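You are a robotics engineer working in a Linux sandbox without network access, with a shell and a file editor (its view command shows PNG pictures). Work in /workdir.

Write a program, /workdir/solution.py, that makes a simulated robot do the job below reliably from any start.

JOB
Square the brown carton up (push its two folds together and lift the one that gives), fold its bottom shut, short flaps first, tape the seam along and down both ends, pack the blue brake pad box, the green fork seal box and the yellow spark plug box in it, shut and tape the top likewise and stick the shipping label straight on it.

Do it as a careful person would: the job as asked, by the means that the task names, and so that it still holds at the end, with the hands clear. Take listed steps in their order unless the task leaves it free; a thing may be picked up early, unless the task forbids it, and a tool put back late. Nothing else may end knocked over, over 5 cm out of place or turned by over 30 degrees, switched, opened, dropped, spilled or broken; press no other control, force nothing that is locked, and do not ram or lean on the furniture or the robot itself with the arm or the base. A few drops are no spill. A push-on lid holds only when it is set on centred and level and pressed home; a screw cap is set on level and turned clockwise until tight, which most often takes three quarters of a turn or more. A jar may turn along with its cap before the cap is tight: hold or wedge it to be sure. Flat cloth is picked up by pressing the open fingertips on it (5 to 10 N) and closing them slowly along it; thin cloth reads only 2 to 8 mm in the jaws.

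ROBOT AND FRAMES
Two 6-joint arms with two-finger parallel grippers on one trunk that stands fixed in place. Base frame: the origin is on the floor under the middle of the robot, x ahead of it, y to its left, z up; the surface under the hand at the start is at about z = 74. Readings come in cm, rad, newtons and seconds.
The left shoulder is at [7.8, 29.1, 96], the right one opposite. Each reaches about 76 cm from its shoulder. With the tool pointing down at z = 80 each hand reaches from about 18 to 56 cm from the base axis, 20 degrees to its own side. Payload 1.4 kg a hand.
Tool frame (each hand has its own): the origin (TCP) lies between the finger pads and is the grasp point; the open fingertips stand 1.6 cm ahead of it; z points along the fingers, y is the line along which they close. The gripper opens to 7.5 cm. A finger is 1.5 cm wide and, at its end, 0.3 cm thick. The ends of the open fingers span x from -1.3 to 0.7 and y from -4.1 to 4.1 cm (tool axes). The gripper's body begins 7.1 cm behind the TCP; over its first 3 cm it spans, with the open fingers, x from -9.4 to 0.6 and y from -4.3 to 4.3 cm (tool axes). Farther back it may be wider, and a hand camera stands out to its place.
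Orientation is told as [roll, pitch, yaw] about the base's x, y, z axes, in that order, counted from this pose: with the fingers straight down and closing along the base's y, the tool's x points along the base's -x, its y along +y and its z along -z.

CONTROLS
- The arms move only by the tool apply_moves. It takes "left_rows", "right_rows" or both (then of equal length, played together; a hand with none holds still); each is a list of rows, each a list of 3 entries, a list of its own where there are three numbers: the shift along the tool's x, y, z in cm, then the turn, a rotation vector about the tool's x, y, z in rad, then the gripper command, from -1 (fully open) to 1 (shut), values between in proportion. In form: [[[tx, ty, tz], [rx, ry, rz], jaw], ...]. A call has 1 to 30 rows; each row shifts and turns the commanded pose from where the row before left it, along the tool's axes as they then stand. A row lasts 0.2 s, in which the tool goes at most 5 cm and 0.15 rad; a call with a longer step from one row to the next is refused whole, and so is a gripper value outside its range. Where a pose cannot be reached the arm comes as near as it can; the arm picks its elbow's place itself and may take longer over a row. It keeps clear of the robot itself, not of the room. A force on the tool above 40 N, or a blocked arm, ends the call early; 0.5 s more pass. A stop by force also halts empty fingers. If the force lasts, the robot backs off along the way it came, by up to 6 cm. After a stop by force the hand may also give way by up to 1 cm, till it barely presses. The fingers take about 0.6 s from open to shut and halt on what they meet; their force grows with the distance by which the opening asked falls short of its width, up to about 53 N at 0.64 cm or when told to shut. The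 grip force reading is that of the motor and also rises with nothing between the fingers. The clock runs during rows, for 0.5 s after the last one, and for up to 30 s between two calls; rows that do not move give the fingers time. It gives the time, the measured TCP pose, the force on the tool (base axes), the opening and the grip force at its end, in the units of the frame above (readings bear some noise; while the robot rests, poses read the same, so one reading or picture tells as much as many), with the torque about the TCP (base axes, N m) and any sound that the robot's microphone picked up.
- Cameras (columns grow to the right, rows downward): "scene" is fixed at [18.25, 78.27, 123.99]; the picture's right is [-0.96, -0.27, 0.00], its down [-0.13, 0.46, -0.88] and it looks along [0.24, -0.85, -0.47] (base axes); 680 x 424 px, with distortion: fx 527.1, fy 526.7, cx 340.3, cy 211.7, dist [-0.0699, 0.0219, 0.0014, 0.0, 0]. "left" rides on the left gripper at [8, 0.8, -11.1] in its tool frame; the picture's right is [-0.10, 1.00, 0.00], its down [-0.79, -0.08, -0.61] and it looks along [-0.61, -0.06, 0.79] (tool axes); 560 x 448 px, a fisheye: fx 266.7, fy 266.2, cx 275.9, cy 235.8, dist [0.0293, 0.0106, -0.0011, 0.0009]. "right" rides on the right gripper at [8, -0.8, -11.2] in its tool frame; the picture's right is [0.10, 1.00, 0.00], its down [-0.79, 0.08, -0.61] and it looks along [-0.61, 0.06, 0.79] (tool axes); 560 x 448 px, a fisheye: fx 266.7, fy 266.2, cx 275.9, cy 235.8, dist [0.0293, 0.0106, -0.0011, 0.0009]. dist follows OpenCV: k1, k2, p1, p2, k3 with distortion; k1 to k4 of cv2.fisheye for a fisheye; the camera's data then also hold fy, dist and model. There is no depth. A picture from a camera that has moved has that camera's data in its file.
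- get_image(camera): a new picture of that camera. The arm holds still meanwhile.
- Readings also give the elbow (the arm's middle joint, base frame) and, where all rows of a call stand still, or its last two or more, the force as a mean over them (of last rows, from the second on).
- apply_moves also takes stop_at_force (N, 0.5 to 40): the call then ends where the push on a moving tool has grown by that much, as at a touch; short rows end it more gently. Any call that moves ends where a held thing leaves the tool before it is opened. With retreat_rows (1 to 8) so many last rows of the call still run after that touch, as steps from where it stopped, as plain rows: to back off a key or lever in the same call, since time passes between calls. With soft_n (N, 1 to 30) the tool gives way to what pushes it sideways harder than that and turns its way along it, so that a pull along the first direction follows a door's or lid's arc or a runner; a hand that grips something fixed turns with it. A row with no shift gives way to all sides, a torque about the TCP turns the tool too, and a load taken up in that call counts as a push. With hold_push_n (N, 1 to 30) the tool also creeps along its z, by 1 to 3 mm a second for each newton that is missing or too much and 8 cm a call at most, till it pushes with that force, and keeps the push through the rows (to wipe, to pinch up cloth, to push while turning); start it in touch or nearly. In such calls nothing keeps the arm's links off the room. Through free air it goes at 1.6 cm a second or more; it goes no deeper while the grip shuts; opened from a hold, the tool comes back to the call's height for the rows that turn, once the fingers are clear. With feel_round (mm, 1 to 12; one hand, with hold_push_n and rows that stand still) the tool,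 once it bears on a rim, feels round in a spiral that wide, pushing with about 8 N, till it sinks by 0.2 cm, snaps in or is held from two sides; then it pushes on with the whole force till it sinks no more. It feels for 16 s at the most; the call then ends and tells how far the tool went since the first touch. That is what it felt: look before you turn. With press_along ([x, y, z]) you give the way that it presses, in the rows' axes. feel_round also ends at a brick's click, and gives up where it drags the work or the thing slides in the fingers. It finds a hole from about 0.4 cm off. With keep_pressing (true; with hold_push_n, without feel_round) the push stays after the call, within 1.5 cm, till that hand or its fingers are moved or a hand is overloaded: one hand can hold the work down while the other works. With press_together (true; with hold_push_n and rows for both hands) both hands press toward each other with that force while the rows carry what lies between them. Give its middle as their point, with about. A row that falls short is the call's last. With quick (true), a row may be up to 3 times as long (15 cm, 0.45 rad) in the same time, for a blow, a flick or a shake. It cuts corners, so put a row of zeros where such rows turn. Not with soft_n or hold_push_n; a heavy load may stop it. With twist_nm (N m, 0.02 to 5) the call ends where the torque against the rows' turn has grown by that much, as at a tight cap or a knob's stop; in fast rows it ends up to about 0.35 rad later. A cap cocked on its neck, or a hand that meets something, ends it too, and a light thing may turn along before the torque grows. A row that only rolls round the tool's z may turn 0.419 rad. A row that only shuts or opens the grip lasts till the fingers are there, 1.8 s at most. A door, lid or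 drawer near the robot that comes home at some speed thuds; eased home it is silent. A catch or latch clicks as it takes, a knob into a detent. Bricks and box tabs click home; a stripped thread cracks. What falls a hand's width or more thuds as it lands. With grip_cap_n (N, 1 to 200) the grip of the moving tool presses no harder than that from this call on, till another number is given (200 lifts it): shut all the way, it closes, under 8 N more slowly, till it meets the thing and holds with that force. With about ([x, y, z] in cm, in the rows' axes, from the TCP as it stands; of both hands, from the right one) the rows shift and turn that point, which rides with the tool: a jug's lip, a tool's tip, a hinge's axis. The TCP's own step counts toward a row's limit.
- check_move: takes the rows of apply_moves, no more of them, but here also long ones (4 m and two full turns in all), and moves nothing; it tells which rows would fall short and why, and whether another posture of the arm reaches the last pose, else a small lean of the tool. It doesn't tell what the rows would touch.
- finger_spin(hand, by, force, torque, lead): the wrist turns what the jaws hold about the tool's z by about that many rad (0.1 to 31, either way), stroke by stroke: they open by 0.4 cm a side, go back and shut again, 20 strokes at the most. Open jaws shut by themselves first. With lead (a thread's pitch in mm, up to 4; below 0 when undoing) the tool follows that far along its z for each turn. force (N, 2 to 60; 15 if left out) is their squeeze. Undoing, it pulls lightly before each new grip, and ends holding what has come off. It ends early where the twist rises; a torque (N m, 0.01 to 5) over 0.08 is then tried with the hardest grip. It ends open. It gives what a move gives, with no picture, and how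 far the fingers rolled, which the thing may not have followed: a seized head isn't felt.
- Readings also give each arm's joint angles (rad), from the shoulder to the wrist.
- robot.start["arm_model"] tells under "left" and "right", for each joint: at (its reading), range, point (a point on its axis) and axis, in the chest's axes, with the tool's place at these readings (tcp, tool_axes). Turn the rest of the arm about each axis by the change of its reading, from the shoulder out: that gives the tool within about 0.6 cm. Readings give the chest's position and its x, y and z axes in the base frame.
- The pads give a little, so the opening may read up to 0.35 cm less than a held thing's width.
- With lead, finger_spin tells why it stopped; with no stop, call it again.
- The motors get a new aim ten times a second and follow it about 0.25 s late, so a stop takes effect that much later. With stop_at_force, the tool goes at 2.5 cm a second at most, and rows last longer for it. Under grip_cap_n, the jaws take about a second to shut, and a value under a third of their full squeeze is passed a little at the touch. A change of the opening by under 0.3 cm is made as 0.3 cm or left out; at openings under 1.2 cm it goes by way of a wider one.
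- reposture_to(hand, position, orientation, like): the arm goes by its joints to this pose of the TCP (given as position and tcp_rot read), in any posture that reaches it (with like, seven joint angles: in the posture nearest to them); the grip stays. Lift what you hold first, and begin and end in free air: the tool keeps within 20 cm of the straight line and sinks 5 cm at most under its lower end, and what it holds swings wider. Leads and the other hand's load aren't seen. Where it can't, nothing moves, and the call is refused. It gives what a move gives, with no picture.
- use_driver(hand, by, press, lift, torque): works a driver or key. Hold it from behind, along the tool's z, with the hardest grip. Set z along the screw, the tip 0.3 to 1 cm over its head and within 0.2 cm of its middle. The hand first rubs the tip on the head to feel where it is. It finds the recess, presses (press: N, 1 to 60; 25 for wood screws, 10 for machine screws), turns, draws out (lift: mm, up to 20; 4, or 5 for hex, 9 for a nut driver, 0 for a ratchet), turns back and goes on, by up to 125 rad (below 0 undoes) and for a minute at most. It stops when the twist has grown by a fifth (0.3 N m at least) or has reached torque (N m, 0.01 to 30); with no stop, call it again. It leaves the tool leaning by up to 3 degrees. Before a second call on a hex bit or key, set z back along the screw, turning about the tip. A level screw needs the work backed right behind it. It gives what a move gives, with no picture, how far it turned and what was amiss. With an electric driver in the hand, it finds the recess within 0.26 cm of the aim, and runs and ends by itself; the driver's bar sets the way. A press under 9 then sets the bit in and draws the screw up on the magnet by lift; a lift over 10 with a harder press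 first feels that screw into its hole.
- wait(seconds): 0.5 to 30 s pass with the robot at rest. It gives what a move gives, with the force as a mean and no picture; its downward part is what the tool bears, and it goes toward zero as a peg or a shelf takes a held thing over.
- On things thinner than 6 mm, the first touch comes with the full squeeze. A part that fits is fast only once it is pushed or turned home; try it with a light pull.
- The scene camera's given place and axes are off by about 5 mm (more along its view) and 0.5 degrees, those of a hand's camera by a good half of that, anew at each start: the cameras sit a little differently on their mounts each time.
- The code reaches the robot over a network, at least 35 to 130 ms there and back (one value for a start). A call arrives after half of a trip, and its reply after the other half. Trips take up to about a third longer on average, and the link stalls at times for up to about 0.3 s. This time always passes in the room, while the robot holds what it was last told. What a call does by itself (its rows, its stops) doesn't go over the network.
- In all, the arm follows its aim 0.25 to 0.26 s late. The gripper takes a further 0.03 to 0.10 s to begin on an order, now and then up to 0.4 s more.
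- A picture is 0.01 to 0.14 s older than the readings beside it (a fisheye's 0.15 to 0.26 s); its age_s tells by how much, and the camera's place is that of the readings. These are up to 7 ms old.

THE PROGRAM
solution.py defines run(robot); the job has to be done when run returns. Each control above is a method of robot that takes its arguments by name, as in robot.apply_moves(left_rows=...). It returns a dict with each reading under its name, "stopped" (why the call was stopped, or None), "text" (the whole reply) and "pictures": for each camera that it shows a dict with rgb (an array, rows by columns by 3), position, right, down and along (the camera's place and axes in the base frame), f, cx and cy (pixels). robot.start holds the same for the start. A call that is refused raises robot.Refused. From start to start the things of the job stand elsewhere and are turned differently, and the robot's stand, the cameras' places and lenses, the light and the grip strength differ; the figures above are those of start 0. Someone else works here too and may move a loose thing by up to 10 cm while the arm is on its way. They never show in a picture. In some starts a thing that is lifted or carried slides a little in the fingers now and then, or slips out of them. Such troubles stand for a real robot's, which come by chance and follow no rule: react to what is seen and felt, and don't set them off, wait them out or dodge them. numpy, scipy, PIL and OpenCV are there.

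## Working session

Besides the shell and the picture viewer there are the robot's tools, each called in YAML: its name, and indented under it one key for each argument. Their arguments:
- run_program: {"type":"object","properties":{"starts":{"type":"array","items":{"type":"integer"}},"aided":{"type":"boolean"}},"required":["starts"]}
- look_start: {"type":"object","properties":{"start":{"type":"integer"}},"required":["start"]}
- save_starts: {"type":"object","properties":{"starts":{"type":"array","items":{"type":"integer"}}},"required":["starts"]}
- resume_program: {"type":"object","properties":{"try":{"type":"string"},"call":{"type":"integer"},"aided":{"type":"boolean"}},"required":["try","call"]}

Start 0 reads:
time: 0.0
left_position: [28.73, 17.0, 99.89]
left_tcp_rot: [-0.002, -0.002, -0.011]
left_contact_force: [0.3, 0.5, 0.1]
left_wrist_torque: [0.0, -0.02, 0.01]
left_finger_gap: 7.51
left_grip_force: 0.0
left_joint angles: [0.447, 0.108, 0.0, 1.635, 1.395, 1.569, 0.436]
left_elbow: [10.39, 27.9, 122.2]
right_position: [26.73, -4.76, 98.44]
right_tcp_rot: [-0.003, -0.001, 0.016]
right_contact_force: [0.3, -0.3, -0.2]
right_wrist_torque: [-0.01, 0.0, 0.01]
right_finger_gap: 7.51
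right_grip_force: 0.1
right_joint angles: [0.791, 0.328, 0.0, 1.424, 1.391, 1.574, 0.775]
right_elbow: [13.39, -22.5, 121.0]
chest position: [0.01, -0.01, 96.0]
chest axes: [[1.0, 0.0, 0.0], [0.0, 1.0, 0.0], [0.0, 0.0, 1.0]]
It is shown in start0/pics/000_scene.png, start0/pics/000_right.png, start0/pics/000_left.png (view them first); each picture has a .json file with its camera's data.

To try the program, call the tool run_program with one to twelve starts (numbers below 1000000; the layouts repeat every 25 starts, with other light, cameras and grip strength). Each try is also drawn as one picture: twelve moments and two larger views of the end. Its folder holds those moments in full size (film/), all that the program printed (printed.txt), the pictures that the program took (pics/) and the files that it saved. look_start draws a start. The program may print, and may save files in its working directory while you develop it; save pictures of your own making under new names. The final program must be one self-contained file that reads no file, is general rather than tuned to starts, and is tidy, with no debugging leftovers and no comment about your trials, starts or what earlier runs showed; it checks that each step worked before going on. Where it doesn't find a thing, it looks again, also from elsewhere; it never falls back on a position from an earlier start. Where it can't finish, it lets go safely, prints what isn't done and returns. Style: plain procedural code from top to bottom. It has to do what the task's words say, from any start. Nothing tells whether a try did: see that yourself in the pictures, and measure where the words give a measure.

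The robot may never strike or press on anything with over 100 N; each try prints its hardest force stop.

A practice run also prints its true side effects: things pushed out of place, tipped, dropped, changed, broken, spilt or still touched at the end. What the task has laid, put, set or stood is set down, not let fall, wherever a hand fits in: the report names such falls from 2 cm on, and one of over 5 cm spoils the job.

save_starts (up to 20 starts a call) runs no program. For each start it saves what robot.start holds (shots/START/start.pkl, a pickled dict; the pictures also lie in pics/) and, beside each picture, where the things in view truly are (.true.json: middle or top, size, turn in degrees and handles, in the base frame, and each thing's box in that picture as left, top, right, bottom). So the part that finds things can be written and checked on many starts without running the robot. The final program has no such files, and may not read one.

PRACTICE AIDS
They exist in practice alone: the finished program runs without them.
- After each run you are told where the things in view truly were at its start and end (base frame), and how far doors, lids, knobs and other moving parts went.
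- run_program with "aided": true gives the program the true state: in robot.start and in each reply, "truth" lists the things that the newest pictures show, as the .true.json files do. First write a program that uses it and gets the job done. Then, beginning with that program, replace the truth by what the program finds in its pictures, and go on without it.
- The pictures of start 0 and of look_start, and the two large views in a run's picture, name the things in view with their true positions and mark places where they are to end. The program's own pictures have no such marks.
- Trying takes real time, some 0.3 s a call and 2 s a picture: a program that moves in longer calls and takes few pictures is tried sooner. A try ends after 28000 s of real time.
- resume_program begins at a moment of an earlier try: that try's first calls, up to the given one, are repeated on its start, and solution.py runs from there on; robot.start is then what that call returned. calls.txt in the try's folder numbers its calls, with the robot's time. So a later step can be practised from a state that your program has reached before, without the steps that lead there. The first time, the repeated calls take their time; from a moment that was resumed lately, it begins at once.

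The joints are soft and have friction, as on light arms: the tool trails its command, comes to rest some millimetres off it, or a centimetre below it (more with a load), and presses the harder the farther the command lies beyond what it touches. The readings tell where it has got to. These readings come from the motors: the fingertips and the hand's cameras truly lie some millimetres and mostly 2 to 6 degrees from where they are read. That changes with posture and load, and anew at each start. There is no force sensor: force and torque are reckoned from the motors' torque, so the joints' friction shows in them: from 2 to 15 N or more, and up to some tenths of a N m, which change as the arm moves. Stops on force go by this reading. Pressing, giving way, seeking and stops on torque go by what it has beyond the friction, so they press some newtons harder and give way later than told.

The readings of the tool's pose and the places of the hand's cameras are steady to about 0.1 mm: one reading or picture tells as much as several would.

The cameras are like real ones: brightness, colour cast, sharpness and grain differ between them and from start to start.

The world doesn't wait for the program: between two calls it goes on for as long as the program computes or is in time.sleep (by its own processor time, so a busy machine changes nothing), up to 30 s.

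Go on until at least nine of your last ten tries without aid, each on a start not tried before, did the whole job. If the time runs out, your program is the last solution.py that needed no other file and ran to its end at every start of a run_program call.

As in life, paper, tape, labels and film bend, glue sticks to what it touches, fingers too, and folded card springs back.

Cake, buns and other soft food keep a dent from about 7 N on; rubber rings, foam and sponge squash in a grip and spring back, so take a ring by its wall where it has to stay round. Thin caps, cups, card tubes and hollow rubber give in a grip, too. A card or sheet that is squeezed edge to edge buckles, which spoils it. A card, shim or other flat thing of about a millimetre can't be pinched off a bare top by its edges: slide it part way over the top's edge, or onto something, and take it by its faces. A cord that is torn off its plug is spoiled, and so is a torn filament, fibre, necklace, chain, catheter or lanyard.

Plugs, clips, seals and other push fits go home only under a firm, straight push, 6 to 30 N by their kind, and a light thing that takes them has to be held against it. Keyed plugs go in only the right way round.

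```bash
cd /workdir; ls -laR . | head -50; cat start0/pics/*.json; nproc; free -g
```

```text
.:
total 16
drwxr-xr-x  4 agent agent 4096 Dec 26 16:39 .
drwxr-xr-x 22 root  root  4096 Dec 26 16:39 ..
drwxr-xr-x  2 agent agent 4096 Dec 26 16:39 pics
drwxr-xr-x  3 agent agent 4096 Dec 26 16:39 start0

./pics:
total 8
drwxr-xr-x 2 agent agent 4096 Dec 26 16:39 .
drwxr-xr-x 4 agent agent 4096 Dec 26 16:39 ..

./start0:
total 12
drwxr-xr-x 3 agent agent 4096 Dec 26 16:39 .
drwxr-xr-x 4 agent agent 4096 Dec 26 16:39 ..
drwxr-xr-x 2 agent agent 4096 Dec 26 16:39 pics

./start0/pics:
total 1148
drwxr-xr-x 2 agent agent   4096 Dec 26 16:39 .
drwxr-xr-x 3 agent agent   4096 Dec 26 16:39 ..
-rw-r--r-- 1 agent agent    272 Jan  1  1970 000_left.json
-rw-r--r-- 1 agent agent 424157 Jan  1  1970 000_left.png
-rw-r--r-- 1 agent agent    272 Jan  1  1970 000_right.json
-rw-r--r-- 1 agent agent 335024 Jan  1  1970 000_right.png
-rw-r--r-- 1 agent agent    272 Jan  1  1970 000_scene.json
-rw-r--r-- 1 agent agent 392081 Jan  1  1970 000_scene.png
{"position": [20.69, 17.94, 111.01], "right": [0.108, 0.9942, -0.0042], "down": [0.7847, -0.0826, 0.6144], "along": [0.6104, -0.0696, -0.789], "f": 266.7, "cx": 275.9, "cy": 235.8, "fy": 266.2, "dist": [0.0293, 0.0106, -0.0011, 0.0009], "model": "fisheye", "age_s": 0.174}{"position": [18.7, -5.72, 109.62], "right": [-0.1131, 0.9935, -0.0044], "down": [0.7849, 0.0921, 0.6128], "along": [0.6092, 0.0658, -0.7903], "f": 266.7, "cx": 275.9, "cy": 235.8, "fy": 266.2, "dist": [0.0293, 0.0106, -0.0011, 0.0009], "model": "fisheye", "age_s": 0.224}{"position": [18.25, 78.27, 123.99], "right": [-0.9633, -0.2685, 0.0], "down": [-0.1274, 0.4571, -0.8803], "along": [0.2364, -0.8479, -0.4745], "f": 527.1, "cx": 340.3, "cy": 211.7, "fy": 526.7, "dist": [-0.0699,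 0.0219, 0.0014, 0.0, 0], "model": "radial", "age_s": 0.041}2
               total        used        free      shared  buff/cache   available
Mem:               3           0           3           0           0           3
Swap:              0           0           0
```

View /workdir/start0/pics/000_scene.png

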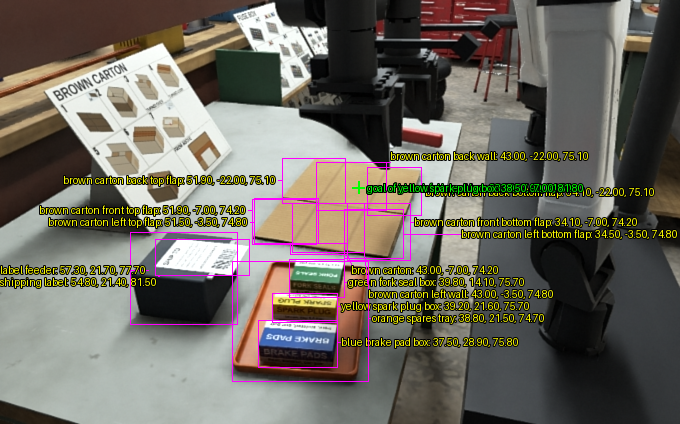

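View /workdir/start0/pics/000_right.png

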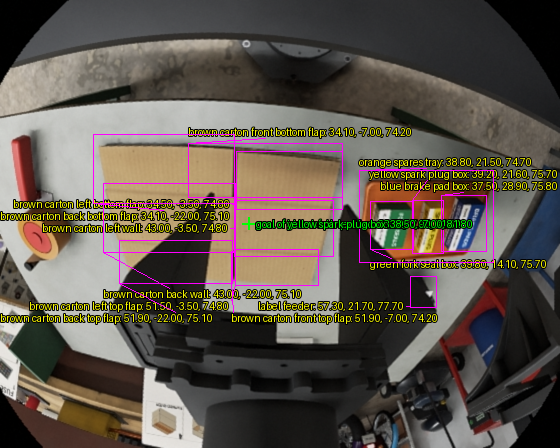

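View /workdir/start0/pics/000_left.png

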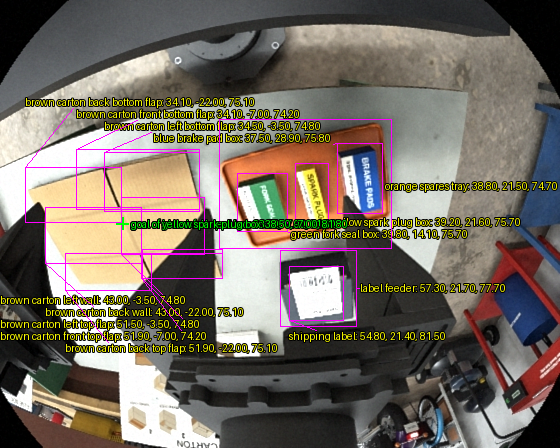

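save_starts:
  starts: [0,1,2,3,4,5,6,7,8,9,10,11,12,13,14,15,16,17,18,19]

```text
shots/0: start.pkl, pics/000_scene.true.json, pics/000_right.true.json, pics/000_left.true.json
shots/1: start.pkl, pics/000_scene.true.json, pics/000_right.true.json, pics/000_left.true.json
shots/2: start.pkl, pics/000_scene.true.json, pics/000_right.true.json, pics/000_left.true.json
shots/3: start.pkl, pics/000_scene.true.json, pics/000_right.true.json, pics/000_left.true.json
shots/4: start.pkl, pics/000_scene.true.json, pics/000_right.true.json, pics/000_left.true.json
shots/5: start.pkl, pics/000_scene.true.json, pics/000_right.true.json, pics/000_left.true.json
shots/6: start.pkl, pics/000_scene.true.json, pics/000_right.true.json, pics/000_left.true.json
shots/7: start.pkl, pics/000_scene.true.json, pics/000_right.true.json, pics/000_left.true.json
shots/8: start.pkl, pics/000_scene.true.json, pics/000_right.true.json, pics/000_left.true.json
shots/9: start.pkl, pics/000_scene.true.json, pics/000_right.true.json, pics/000_left.true.json
shots/10: start.pkl, pics/000_scene.true.json, pics/000_right.true.json, pics/000_left.true.json
shots/11: start.pkl, pics/000_scene.true.json, pics/000_right.true.json, pics/000_left.true.json
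shots/12: start.pkl, pics/000_scene.true.json, pics/000_right.true.json, pics/000_left.true.json
shots/13: start.pkl, pics/000_scene.true.json, pics/000_right.true.json, pics/000_left.true.json
shots/14: start.pkl, pics/000_scene.true.json, pics/000_right.true.json, pics/000_left.true.json
shots/15: start.pkl, pics/000_scene.true.json, pics/000_right.true.json, pics/000_left.true.json
shots/16: start.pkl, pics/000_scene.true.json, pics/000_right.true.json, pics/000_left.true.json
shots/17: start.pkl, pics/000_scene.true.json, pics/000_right.true.json, pics/000_left.true.json
shots/18: start.pkl, pics/000_scene.true.json, pics/000_right.true.json, pics/000_left.true.json
shots/19: start.pkl, pics/000_scene.true.json, pics/000_right.true.json, pics/000_left.true.json
```

save_starts:
  starts: [20,21,22,23,24]

```text
shots/20: start.pkl, pics/000_scene.true.json, pics/000_right.true.json, pics/000_left.true.json
shots/21: start.pkl, pics/000_scene.true.json, pics/000_right.true.json, pics/000_left.true.json
shots/22: start.pkl, pics/000_scene.true.json, pics/000_right.true.json, pics/000_left.true.json
shots/23: start.pkl, pics/000_scene.true.json, pics/000_right.true.json, pics/000_left.true.json
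shots/24: start.pkl, pics/000_scene.true.json, pics/000_right.true.json, pics/000_left.true.json
```

```bash
cd /workdir; ls -R shots/0; cat shots/0/pics/000_scene.true.json; echo; cat shots/0/pics/000_right.true.json; python3 -c "
import pickle
s=pickle.load(open('shots/0/start.pkl','rb'))
for k,v in s.items():
    if k!='pictures': print(k,':',v)
print(s['pictures'].keys(), s['pictures']['left'].keys())
"; python3 --version; pip list 2>/dev/null
```

```text
shots/0:
pics
start.pkl

shots/0/pics:
000_left.json
000_left.png
000_left.true.json
000_right.json
000_right.png
000_right.true.json
000_scene.json
000_scene.png
000_scene.true.json
{"time_s": 0.0, "things": [{"name": "brown carton", "centre": [43.0, -7.0, 74.2], "size": [22.0, 10.1, 0.4], "yaw": -90.0, "tilt": 0, "foot_top_z": [74.0, 74.3], "box": [290, 243, 347, 254]}, {"name": "blue brake pad box", "centre": [37.5, 28.9, 75.8], "size": [9.5, 5.0, 2.8], "yaw": 10.0, "tilt": 0, "foot_top_z": [74.4, 77.2], "box": [258, 320, 337, 367]}, {"name": "brown carton inside", "top": [38.5, -7.0, 81.8], "size": [20.8, 13.8], "yaw": -90.0}, {"name": "green fork seal box", "centre": [39.8, 14.1, 75.7], "size": [7.5, 5.6, 2.6], "yaw": 9.0, "tilt": 0, "foot_top_z": [74.4, 77.0], "box": [289, 259, 344, 297]}, {"name": "yellow spark plug box", "centre": [39.2, 21.6, 75.7], "size": [9.0, 2.6, 2.6], "yaw": 11.0, "tilt": 0, "foot_top_z": [74.4, 77.0], "box": [272, 293, 337, 322]}, {"name": "shipping label", "centre": [54.8, 21.4, 81.5], "size": [7.6, 11.4, 0.0], "yaw": -84.0, "tilt": 0, "foot_top_z": [81.4, 81.6], "box": [155, 239, 249, 275]}, {"name": "brown carton left bottom flap", "centre": [34.5, -3.5, 74.8], "handles": [[31.5, -5.9, 74.9]], "moves": "turns", "axis": [0.0, -1.0, 0.03], "pivot": [38.3, -3.5, 74.8], "now": 0.0,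 "shut_open": [90.0, 0.0], "box": [344, 209, 403, 258]}, {"name": "brown carton front bottom flap", "centre": [34.1, -7.0, 74.2], "handles": [[31.1, -3.4, 74.2]], "moves": "turns", "axis": [0.0, 1.0, 0.0], "pivot": [37.9, -7.0, 74.2], "now": 0.0, "shut_open": [90.0, 0.0], "box": [347, 203, 410, 260]}, {"name": "orange spares tray", "centre": [38.8, 21.5, 74.7], "size": [24.0, 16.0, 1.4], "yaw": -80.0, "tilt": 0, "foot_top_z": [74.0, 75.4], "box": [232, 261, 368, 381]}, {"name": "brown carton left wall", "centre": [43.0, -3.5, 74.8], "moves": "turns", "axis": [-1.0, 0.0, 0.0], "pivot": [43.0, -11.0, 74.9], "now": 2.0, "shut_open": [90.0, 0.0], "box": [292, 203, 364, 252]}, {"name": "brown carton back bottom flap", "centre": [34.1, -22.0, 75.1], "handles": [[31.1, -25.6, 75.1]], "moves": "turns", "axis": [0.0, -1.0, 0.0], "pivot": [37.9, -22.0, 75.1], "now": 0.0, "shut_open": [90.0, 0.0], "box": [367, 167, 421, 215]}, {"name": "brown carton back wall", "centre": [43.0, -22.0, 75.1], "moves": "turns", "axis": [-1.0, 0.0, 0.0], "pivot": [43.0, -33.0, 74.9], "now": 178.0, "shut_open": [90.0, 0.0], "box": [316, 162, 386, 210]}, {"name": "brown carton left top flap", "centre": [51.5, -3.5, 74.8], "handles": [[54.5, -3.5, 74.8]], "moves": "turns", "axis": [0.0, 1.0, -0.03], "pivot": [47.7, -3.5, 74.8], "now": 0.0, "shut_open": [90.0, 0.0], "box": [254, 198, 318, 243]}, {"name": "brown carton front top flap", "centre": [51.9, -7.0, 74.2], "handles": [[54.9, -7.0, 74.2]], "moves": "turns", "axis": [0.0, -1.0, 0.0], "pivot": [48.1, -7.0, 74.2], "now": 0.0, "shut_open": [90.0, 0.0], "box": [252, 199, 316, 244]}, {"name": "label feeder", "centre": [57.3, 21.7, 77.7], "size": [12.0, 11.8, 7.5], "yaw": -84.0, "tilt": 0, "foot_top_z": [74.0, 81.5], "box": [130, 232, 237, 324]}, {"name":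 "brown carton back top flap", "centre": [51.9, -22.0, 75.1], "handles": [[54.9, -22.0, 75.1]], "moves": "turns", "axis": [0.0, 1.0, 0.0], "pivot": [48.1, -22.0, 75.1], "now": 0.0, "shut_open": [90.0, 0.0], "box": [282, 158, 345, 203]}]}
{"time_s": 0.0, "things": [{"name": "brown carton", "centre": [43.0, -7.0, 74.2], "size": [22.0, 10.1, 0.4], "yaw": -90.0, "tilt": 0, "foot_top_z": [74.0, 74.3]}, {"name": "blue brake pad box", "centre": [37.5, 28.9, 75.8], "size": [9.5, 5.0, 2.8], "yaw": 10.0, "tilt": 0, "foot_top_z": [74.4, 77.2], "box": [441, 195, 486, 251]}, {"name": "brown carton inside", "top": [38.5, -7.0, 81.8], "size": [20.8, 13.8], "yaw": -90.0}, {"name": "green fork seal box", "centre": [39.8, 14.1, 75.7], "size": [7.5, 5.6, 2.6], "yaw": 9.0, "tilt": 0, "foot_top_z": [74.4, 77.0], "box": [370, 201, 413, 249]}, {"name": "yellow spark plug box", "centre": [39.2, 21.6, 75.7], "size": [9.0, 2.6, 2.6], "yaw": 11.0, "tilt": 0, "foot_top_z": [74.4, 77.0], "box": [412, 200, 443, 253]}, {"name": "shipping label", "centre": [54.8, 21.4, 81.5], "size": [7.6, 11.4, 0.0], "yaw": -84.0, "tilt": 0, "foot_top_z": [81.4, 81.6]}, {"name": "brown carton left bottom flap", "centre": [34.5, -3.5, 74.8], "handles": [[31.5, -5.9, 74.9]], "moves": "turns", "axis": [0.0, -1.0, 0.03], "pivot": [38.3, -3.5, 74.8], "now": 0.0, "shut_open": [90.0, 0.0], "box": [236, 151, 342, 209]}, {"name": "brown carton front bottom flap", "centre": [34.1, -7.0, 74.2], "handles": [[31.1, -3.4, 74.2]], "moves": "turns", "axis": [0.0, 1.0, 0.0], "pivot": [37.9, -7.0, 74.2], "now": 0.0, "shut_open": [90.0, 0.0], "box": [188, 143, 342, 197]}, {"name": "orange spares tray", "centre": [38.8, 21.5, 74.7], "size": [24.0, 16.0, 1.4], "yaw": -80.0, "tilt": 0, "foot_top_z": [74.0, 75.4], "box": [359, 170, 493, 262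]}, {"name": "brown carton left wall", "centre": [43.0, -3.5, 74.8], "moves": "turns", "axis": [-1.0, 0.0, 0.0], "pivot": [43.0, -11.0, 74.9], "now": 2.0, "shut_open": [90.0, 0.0], "box": [234, 200, 333, 256]}, {"name": "brown carton back bottom flap", "centre": [34.1, -22.0, 75.1], "handles": [[31.1, -25.6, 75.1]], "moves": "turns", "axis": [0.0, -1.0, 0.0], "pivot": [37.9, -22.0, 75.1], "now": 0.0, "shut_open": [90.0, 0.0], "box": [93, 134, 234, 203]}, {"name": "brown carton back wall", "centre": [43.0, -22.0, 75.1], "moves": "turns", "axis": [-1.0, 0.0, 0.0], "pivot": [43.0, -33.0, 74.9], "now": 178.0, "shut_open": [90.0, 0.0], "box": [103, 183, 235, 252]}, {"name": "brown carton left top flap", "centre": [51.5, -3.5, 74.8], "handles": [[54.5, -3.5, 74.8]], "moves": "turns", "axis": [0.0, 1.0, -0.03], "pivot": [47.7, -3.5, 74.8], "now": 0.0, "shut_open": [90.0, 0.0], "box": [235, 249, 318, 285]}, {"name": "brown carton front top flap", "centre": [51.9, -7.0, 74.2], "handles": [[54.9, -7.0, 74.2]], "moves": "turns", "axis": [0.0, -1.0, 0.0], "pivot": [48.1, -7.0, 74.2], "now": 0.0, "shut_open": [90.0, 0.0], "box": [231, 251, 235, 280]}, {"name": "label feeder", "centre": [57.3, 21.7, 77.7], "size": [12.0, 11.8, 7.5], "yaw": -84.0, "tilt": 0, "foot_top_z": [74.0, 81.5], "box": [410, 276, 436, 307]}, {"name": "brown carton back top flap", "centre": [51.9, -22.0, 75.1], "handles": [[54.9, -22.0, 75.1]], "moves": "turns", "axis": [0.0, 1.0, 0.0], "pivot": [48.1, -22.0, 75.1], "now": 0.0, "shut_open": [90.0, 0.0], "box": [119, 240, 232, 283]}]}stopped : None
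text : time: 0.0
left_position: [28.73, 17.0, 99.89]
left_tcp_rot: [-0.002, -0.002, -0.011]
left_contact_force: [0.3, 0.5, 0.1]
left_wrist_torque: [0.0, -0.02, 0.01]
left_finger_gap: 7.51
left_grip_force: 0.0
left_joint angles: [0.447, 0.108, 0.0, 1.635, 1.395, 1.569, 0.436]
left_elbow: [10.39, 27.9, 122.2]
right_position: [26.73, -4.76, 98.44]
right_tcp_rot: [-0.003, -0.001, 0.016]
right_contact_force: [0.3, -0.3, -0.2]
right_wrist_torque: [-0.01, 0.0, 0.01]
right_finger_gap: 7.51
right_grip_force: 0.1
right_joint angles: [0.791, 0.328, 0.0, 1.424, 1.391, 1.574, 0.775]
right_elbow: [13.39, -22.5, 121.0]
chest position: [0.01, -0.01, 96.0]
chest axes: [[1.0, 0.0, 0.0], [0.0, 1.0, 0.0], [0.0, 0.0, 1.0]]
time : 0.0
left_position : [28.73, 17.0, 99.89]
left_tcp_rot : [-0.002, -0.002, -0.011]
left_contact_force : [0.3, 0.5, 0.1]
left_wrist_torque : [0.0, -0.02, 0.01]
left_finger_gap : 7.51
left_grip_force : 0.0
left_joint angles : [0.447, 0.108, 0.0, 1.635, 1.395, 1.569, 0.436]
left_elbow : [10.39, 27.9, 122.2]
right_position : [26.73, -4.76, 98.44]
right_tcp_rot : [-0.003, -0.001, 0.016]
right_contact_force : [0.3, -0.3, -0.2]
right_wrist_torque : [-0.01, 0.0, 0.01]
right_finger_gap : 7.51
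right_grip_force : 0.1
right_joint angles : [0.791, 0.328, 0.0, 1.424, 1.391, 1.574, 0.775]
right_elbow : [13.39, -22.5, 121.0]
chest position : [0.01, -0.01, 96.0]
chest axes : [[1.0, 0.0, 0.0], [0.0, 1.0, 0.0], [0.0, 0.0, 1.0]]
arm_model : {'left': {'at': [0.44733, 0.10856, 0.0, 1.63502, 1.39469, 1.56957, 0.43686], 'range': [[-2.58309, 3.01942], [-1.53589, 2.05949], [0.0, 0.0], [0.03491, 3.05433], [-1.53589, 1.53589], [0.03491, 3.10669], [-2.05949, 2.05949]], 'point': [[6.0, 30.0, -4.09], [7.8, 29.13, 0.0], [7.8, 29.13, 0.0], [10.38, 27.89, 26.24], [33.07, 17.01, 27.94], [36.66, 15.29, 20.55], [33.1, 16.99, 17.01]], 'axis': [[0.0, 0.0, -1.0], [0.4326, 0.9016, 0.0], [0.0, 0.0, 0.0], [0.4326, 0.9016, 0.0], [0.4326, 0.9016, 0.0], [0.9016, -0.4326, 0.0031], [-0.0023, 0.0025, 1.0]], 'slides': [False, False, False, False, False, False, False], 'tcp': [28.73, 17.0, 3.9], 'tool_axes': [[-0.9999, 0.0106, -0.0023], [0.0106, 0.9999, -0.0025], [0.0023, -0.0025, -1.0]]}, 'right': {'at': [0.79029, 0.32795, 0.0, 1.42401, 1.39085, 1.57376, 0.77423], 'range': [[-2.58309, 3.01942], [-1.53589, 2.05949], [0.0, 0.0], [0.03491, 3.05433], [-1.53589, 1.53589], [0.03491, 3.10669], [-2.05949, 2.05949]], 'point': [[6.0, -30.0, -4.09], [7.41, -28.58, 0.0], [7.41, -28.58, 0.0], [13.39, -22.53, 24.99], [31.1, -4.64, 26.48], [33.88, -1.84, 19.08], [31.1, -4.66, 15.55]], 'axis': [[0.0, 0.0, 1.0], [-0.7106, 0.7036, 0.0], [0.0, 0.0, 0.0], [-0.7106, 0.7036, 0.0], [-0.7106, 0.7036, 0.0], [-0.7036, -0.7106, 0.0011], [0.0013, -0.0028, -1.0]], 'slides': [False, False, False, False, False, False, False], 'tcp': [26.72, -4.77, 2.45], 'tool_axes': [[-0.9999, -0.0161, -0.0013], [-0.0161, 0.9999, -0.0028], [0.0013, -0.0028, -1.0]]}}
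dict_keys(['scene', 'right', 'left']) dict_keys(['position', 'right', 'down', 'along', 'f', 'cx', 'cy', 'fy', 'dist', 'model', 'age_s', 'rgb'])
Python 3.13.15
```

```bash
cd /workdir; mkdir -p v; python3 -c "
import cv2, numpy as np, scipy, PIL
print(cv2.__version__, np.__version__, scipy.__version__, PIL.__version__)
im=cv2.imread('shots/0/pics/000_scene.png')
cv2.imwrite('v/a.png',cv2.resize(im,None,fx=2.5,fy=2.5,interpolation=cv2.INTER_CUBIC))
im=cv2.imread('shots/0/pics/000_right.png')
cv2.imwrite('v/b.png',cv2.resize(im,None,fx=2.5,fy=2.5,interpolation=cv2.INTER_CUBIC))
ims=[cv2.imread(f'shots/{i}/pics/000_scene.png') for i in range(1,10)]
cv2.imwrite('v/c.png',np.vstack([np.hstack(ims[i:i+3]) for i in (0,3,6)]))
"; python3 -c "import matplotlib" ; python3 -c "import mujoco"; which gcc g++ cc
```

```text
4.12.0 2.3.5 1.16.1 12.3.0Traceback (most recent call last):
  File "<string>", line 1, in <module>
    import matplotlib
ModuleNotFoundError: No module named 'matplotlib'
which: no gcc in (/usr/local/sbin:/usr/local/bin:/usr/sbin:/usr/bin:/sbin:/bin)
which: no g++ in (/usr/local/sbin:/usr/local/bin:/usr/sbin:/usr/bin:/sbin:/bin)
which: no cc in (/usr/local/sbin:/usr/local/bin:/usr/sbin:/usr/bin:/sbin:/bin)
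```

View /workdir/v/a.png

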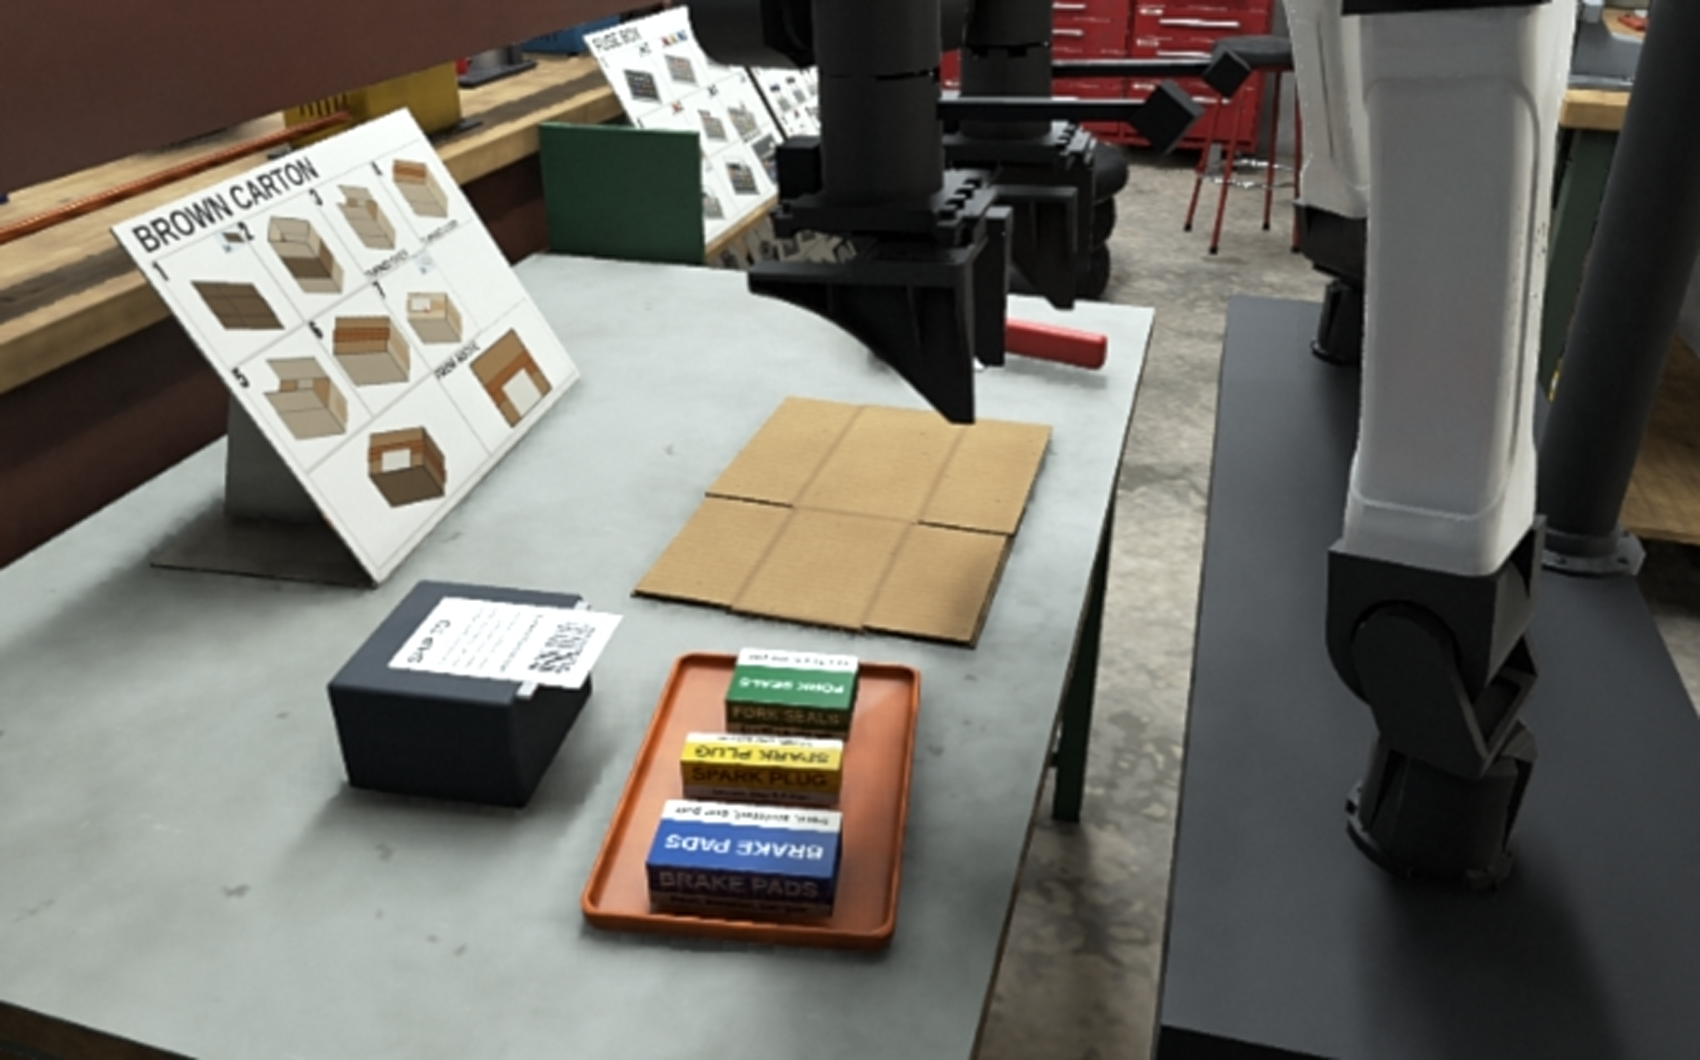

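View /workdir/v/b.png

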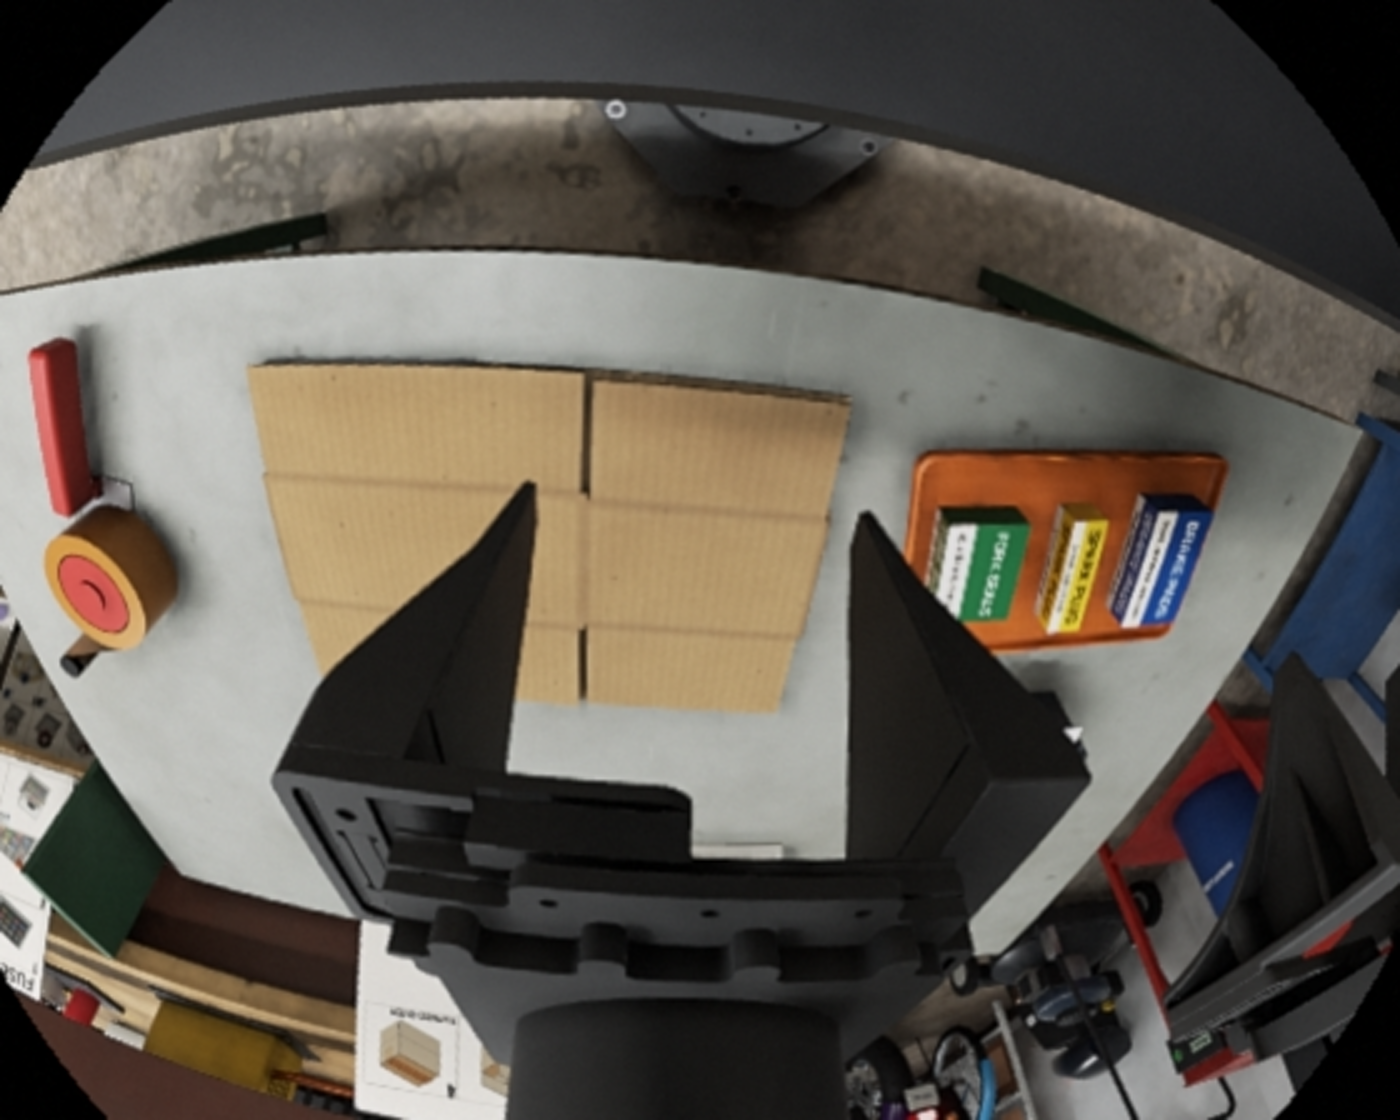

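View /workdir/v/c.png

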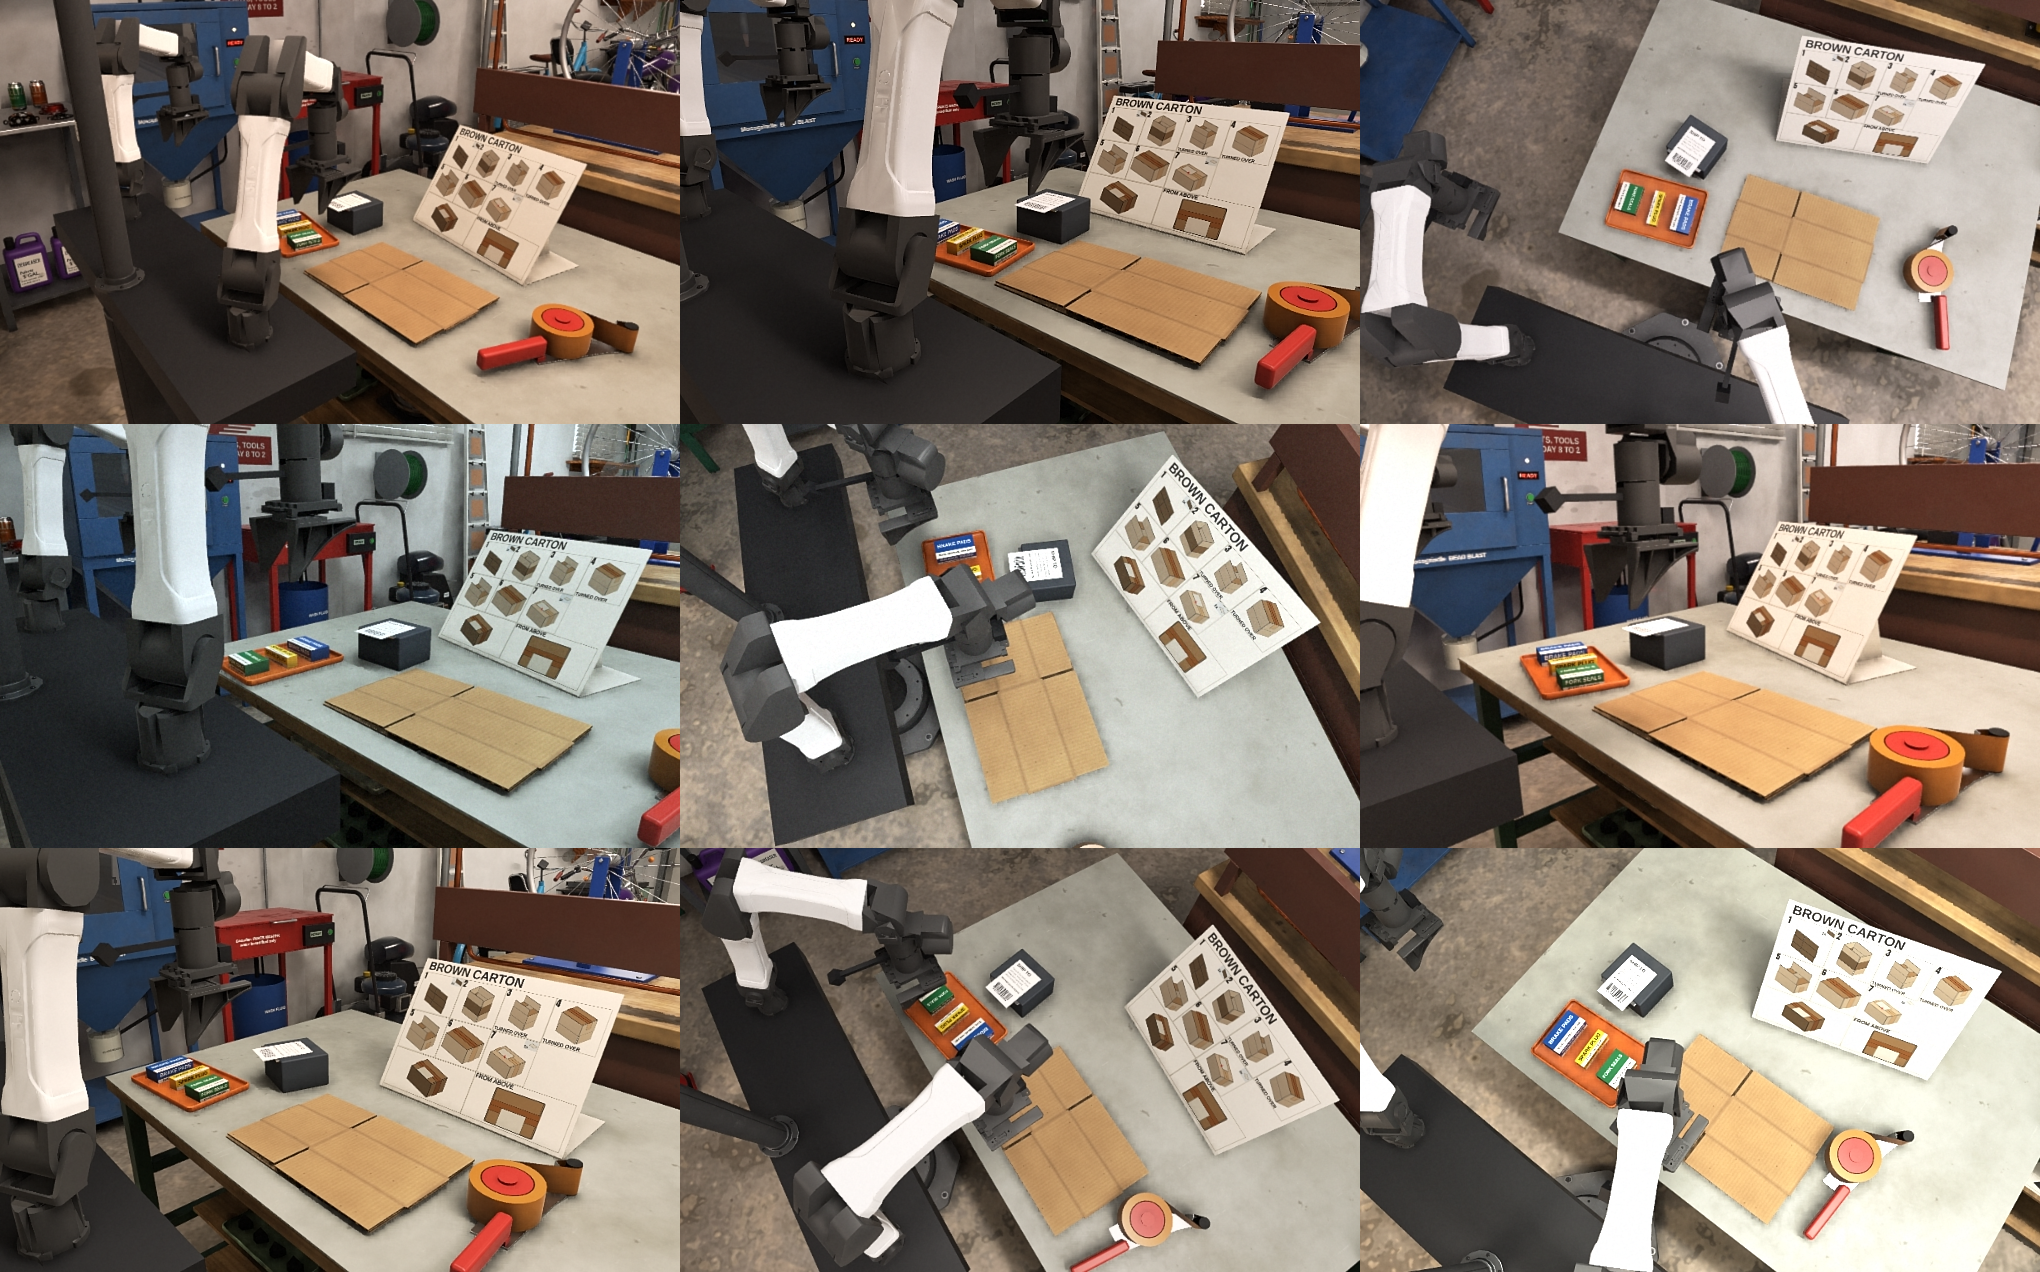

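```bash
cd /workdir; cat > t1.py <<'E'
import json,pickle
import numpy as np
names=set()
for i in range(25):
    T={}
    for c in ('scene','left','right'):
        for t in json.load(open(f'shots/{i}/pics/000_{c}.true.json'))['things']:
            T[t['name']]=t
    names|=set(T)
    s=pickle.load(open(f'shots/{i}/start.pkl','rb'))
    def f(n):
        t=T.get(n)
        return '-' if not t else f"{t['centre']} {t.get('yaw')}"
    gun=[n for n in T if 'tape' in n]
    print(i,'C',f('brown carton'),T['brown carton']['size'],'| tray',f('orange spares tray'),'| lab',f('shipping label'),'|',[(f(g)) for g in gun], 'cam',np.round(s['pictures']['scene']['position']))
print(names)
T={}
for c in ('scene','left','right'):
    for t in json.load(open(f'shots/3/pics/000_{c}.true.json'))['things']:
        T[t['name']]=t
for t in T.values():
    t.pop('box',0);print(t)
E
python3 t1.py
```

```text
0 C [43.0, -7.0, 74.2] -90.0 [22.0, 10.1, 0.4] | tray [38.8, 21.5, 74.7] -80.0 | lab [54.8, 21.4, 81.5] -84.0 | [] cam [ 18.  78. 124.]
1 C [48.0, -12.0, 74.2] -90.0 [22.0, 10.1, 0.4] | tray - | lab [59.9, 13.0, 81.5] -90.0 | [] cam [-25. -92. 134.]
2 C [52.4, -21.5, 74.2] -89.0 [22.0, 10.1, 0.4] | tray [46.6, 4.3, 74.7] -81.0 | lab [63.3, -2.6, 81.5] -87.0 | [] cam [-16. -67. 115.]
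3 C [53.0, -15.5, 74.2] -90.0 [22.0, 10.1, 0.4] | tray [48.6, 14.6, 74.7] 94.0 | lab [64.0, 10.8, 81.5] -106.0 | [] cam [ 28.  -5. 189.]
4 C [53.0, -22.0, 74.2] -90.0 [22.0, 10.1, 0.4] | tray [46.8, 11.4, 74.7] 177.0 | lab [64.4, -3.4, 81.5] -88.0 | [] cam [-10. -74. 112.]Traceback (most recent call last):
  File "/workdir/t1.py", line 15, in <module>
    print(i,'C',f('brown carton'),T['brown carton']['size'],'| tray',f('orange spares tray'),'| lab',f('shipping label'),'|',[(f(g)) for g in gun], 'cam',np.round(s['pictures']['scene']['position']))
                                  ~^^^^^^^^^^^^^^^^
KeyError: 'brown carton'
```

look_start:
  start: 3

```text
time: 0.0
left_position: [26.52, 45.83, 100.24]
left_tcp_rot: [0.009, 0.004, 0.009]
left_contact_force: [1.2, 1.3, 0.1]
left_wrist_torque: [-0.02, 0.01, 0.0]
left_finger_gap: 7.49
left_grip_force: 0.0
left_joint angles: [-0.562, 0.089, 0.0, 1.644, 1.407, 1.58, -0.553]
left_elbow: [9.71, 32.3, 122.3]
right_position: [24.86, -10.97, 102.18]
right_tcp_rot: [0.01, 0.007, 0.008]
right_contact_force: [-0.5, -0.4, -0.7]
right_wrist_torque: [0.0, -0.02, 0.0]
right_finger_gap: 7.49
right_grip_force: 0.1
right_joint angles: [0.681, 0.12, 0.0, 1.532, 1.489, 1.559, 0.672]
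right_elbow: [10.0, -26.82, 122.2]
chest position: [-0.0, 0.02, 96.0]
chest axes: [[1.0, 0.0, 0.0], [0.0, 1.0, 0.0], [0.0, 0.0, 1.0]]
pictures: runs/003_start3/pics/000_scene.png, runs/003_start3/pics/000_right.png, runs/003_start3/pics/000_left.png
```

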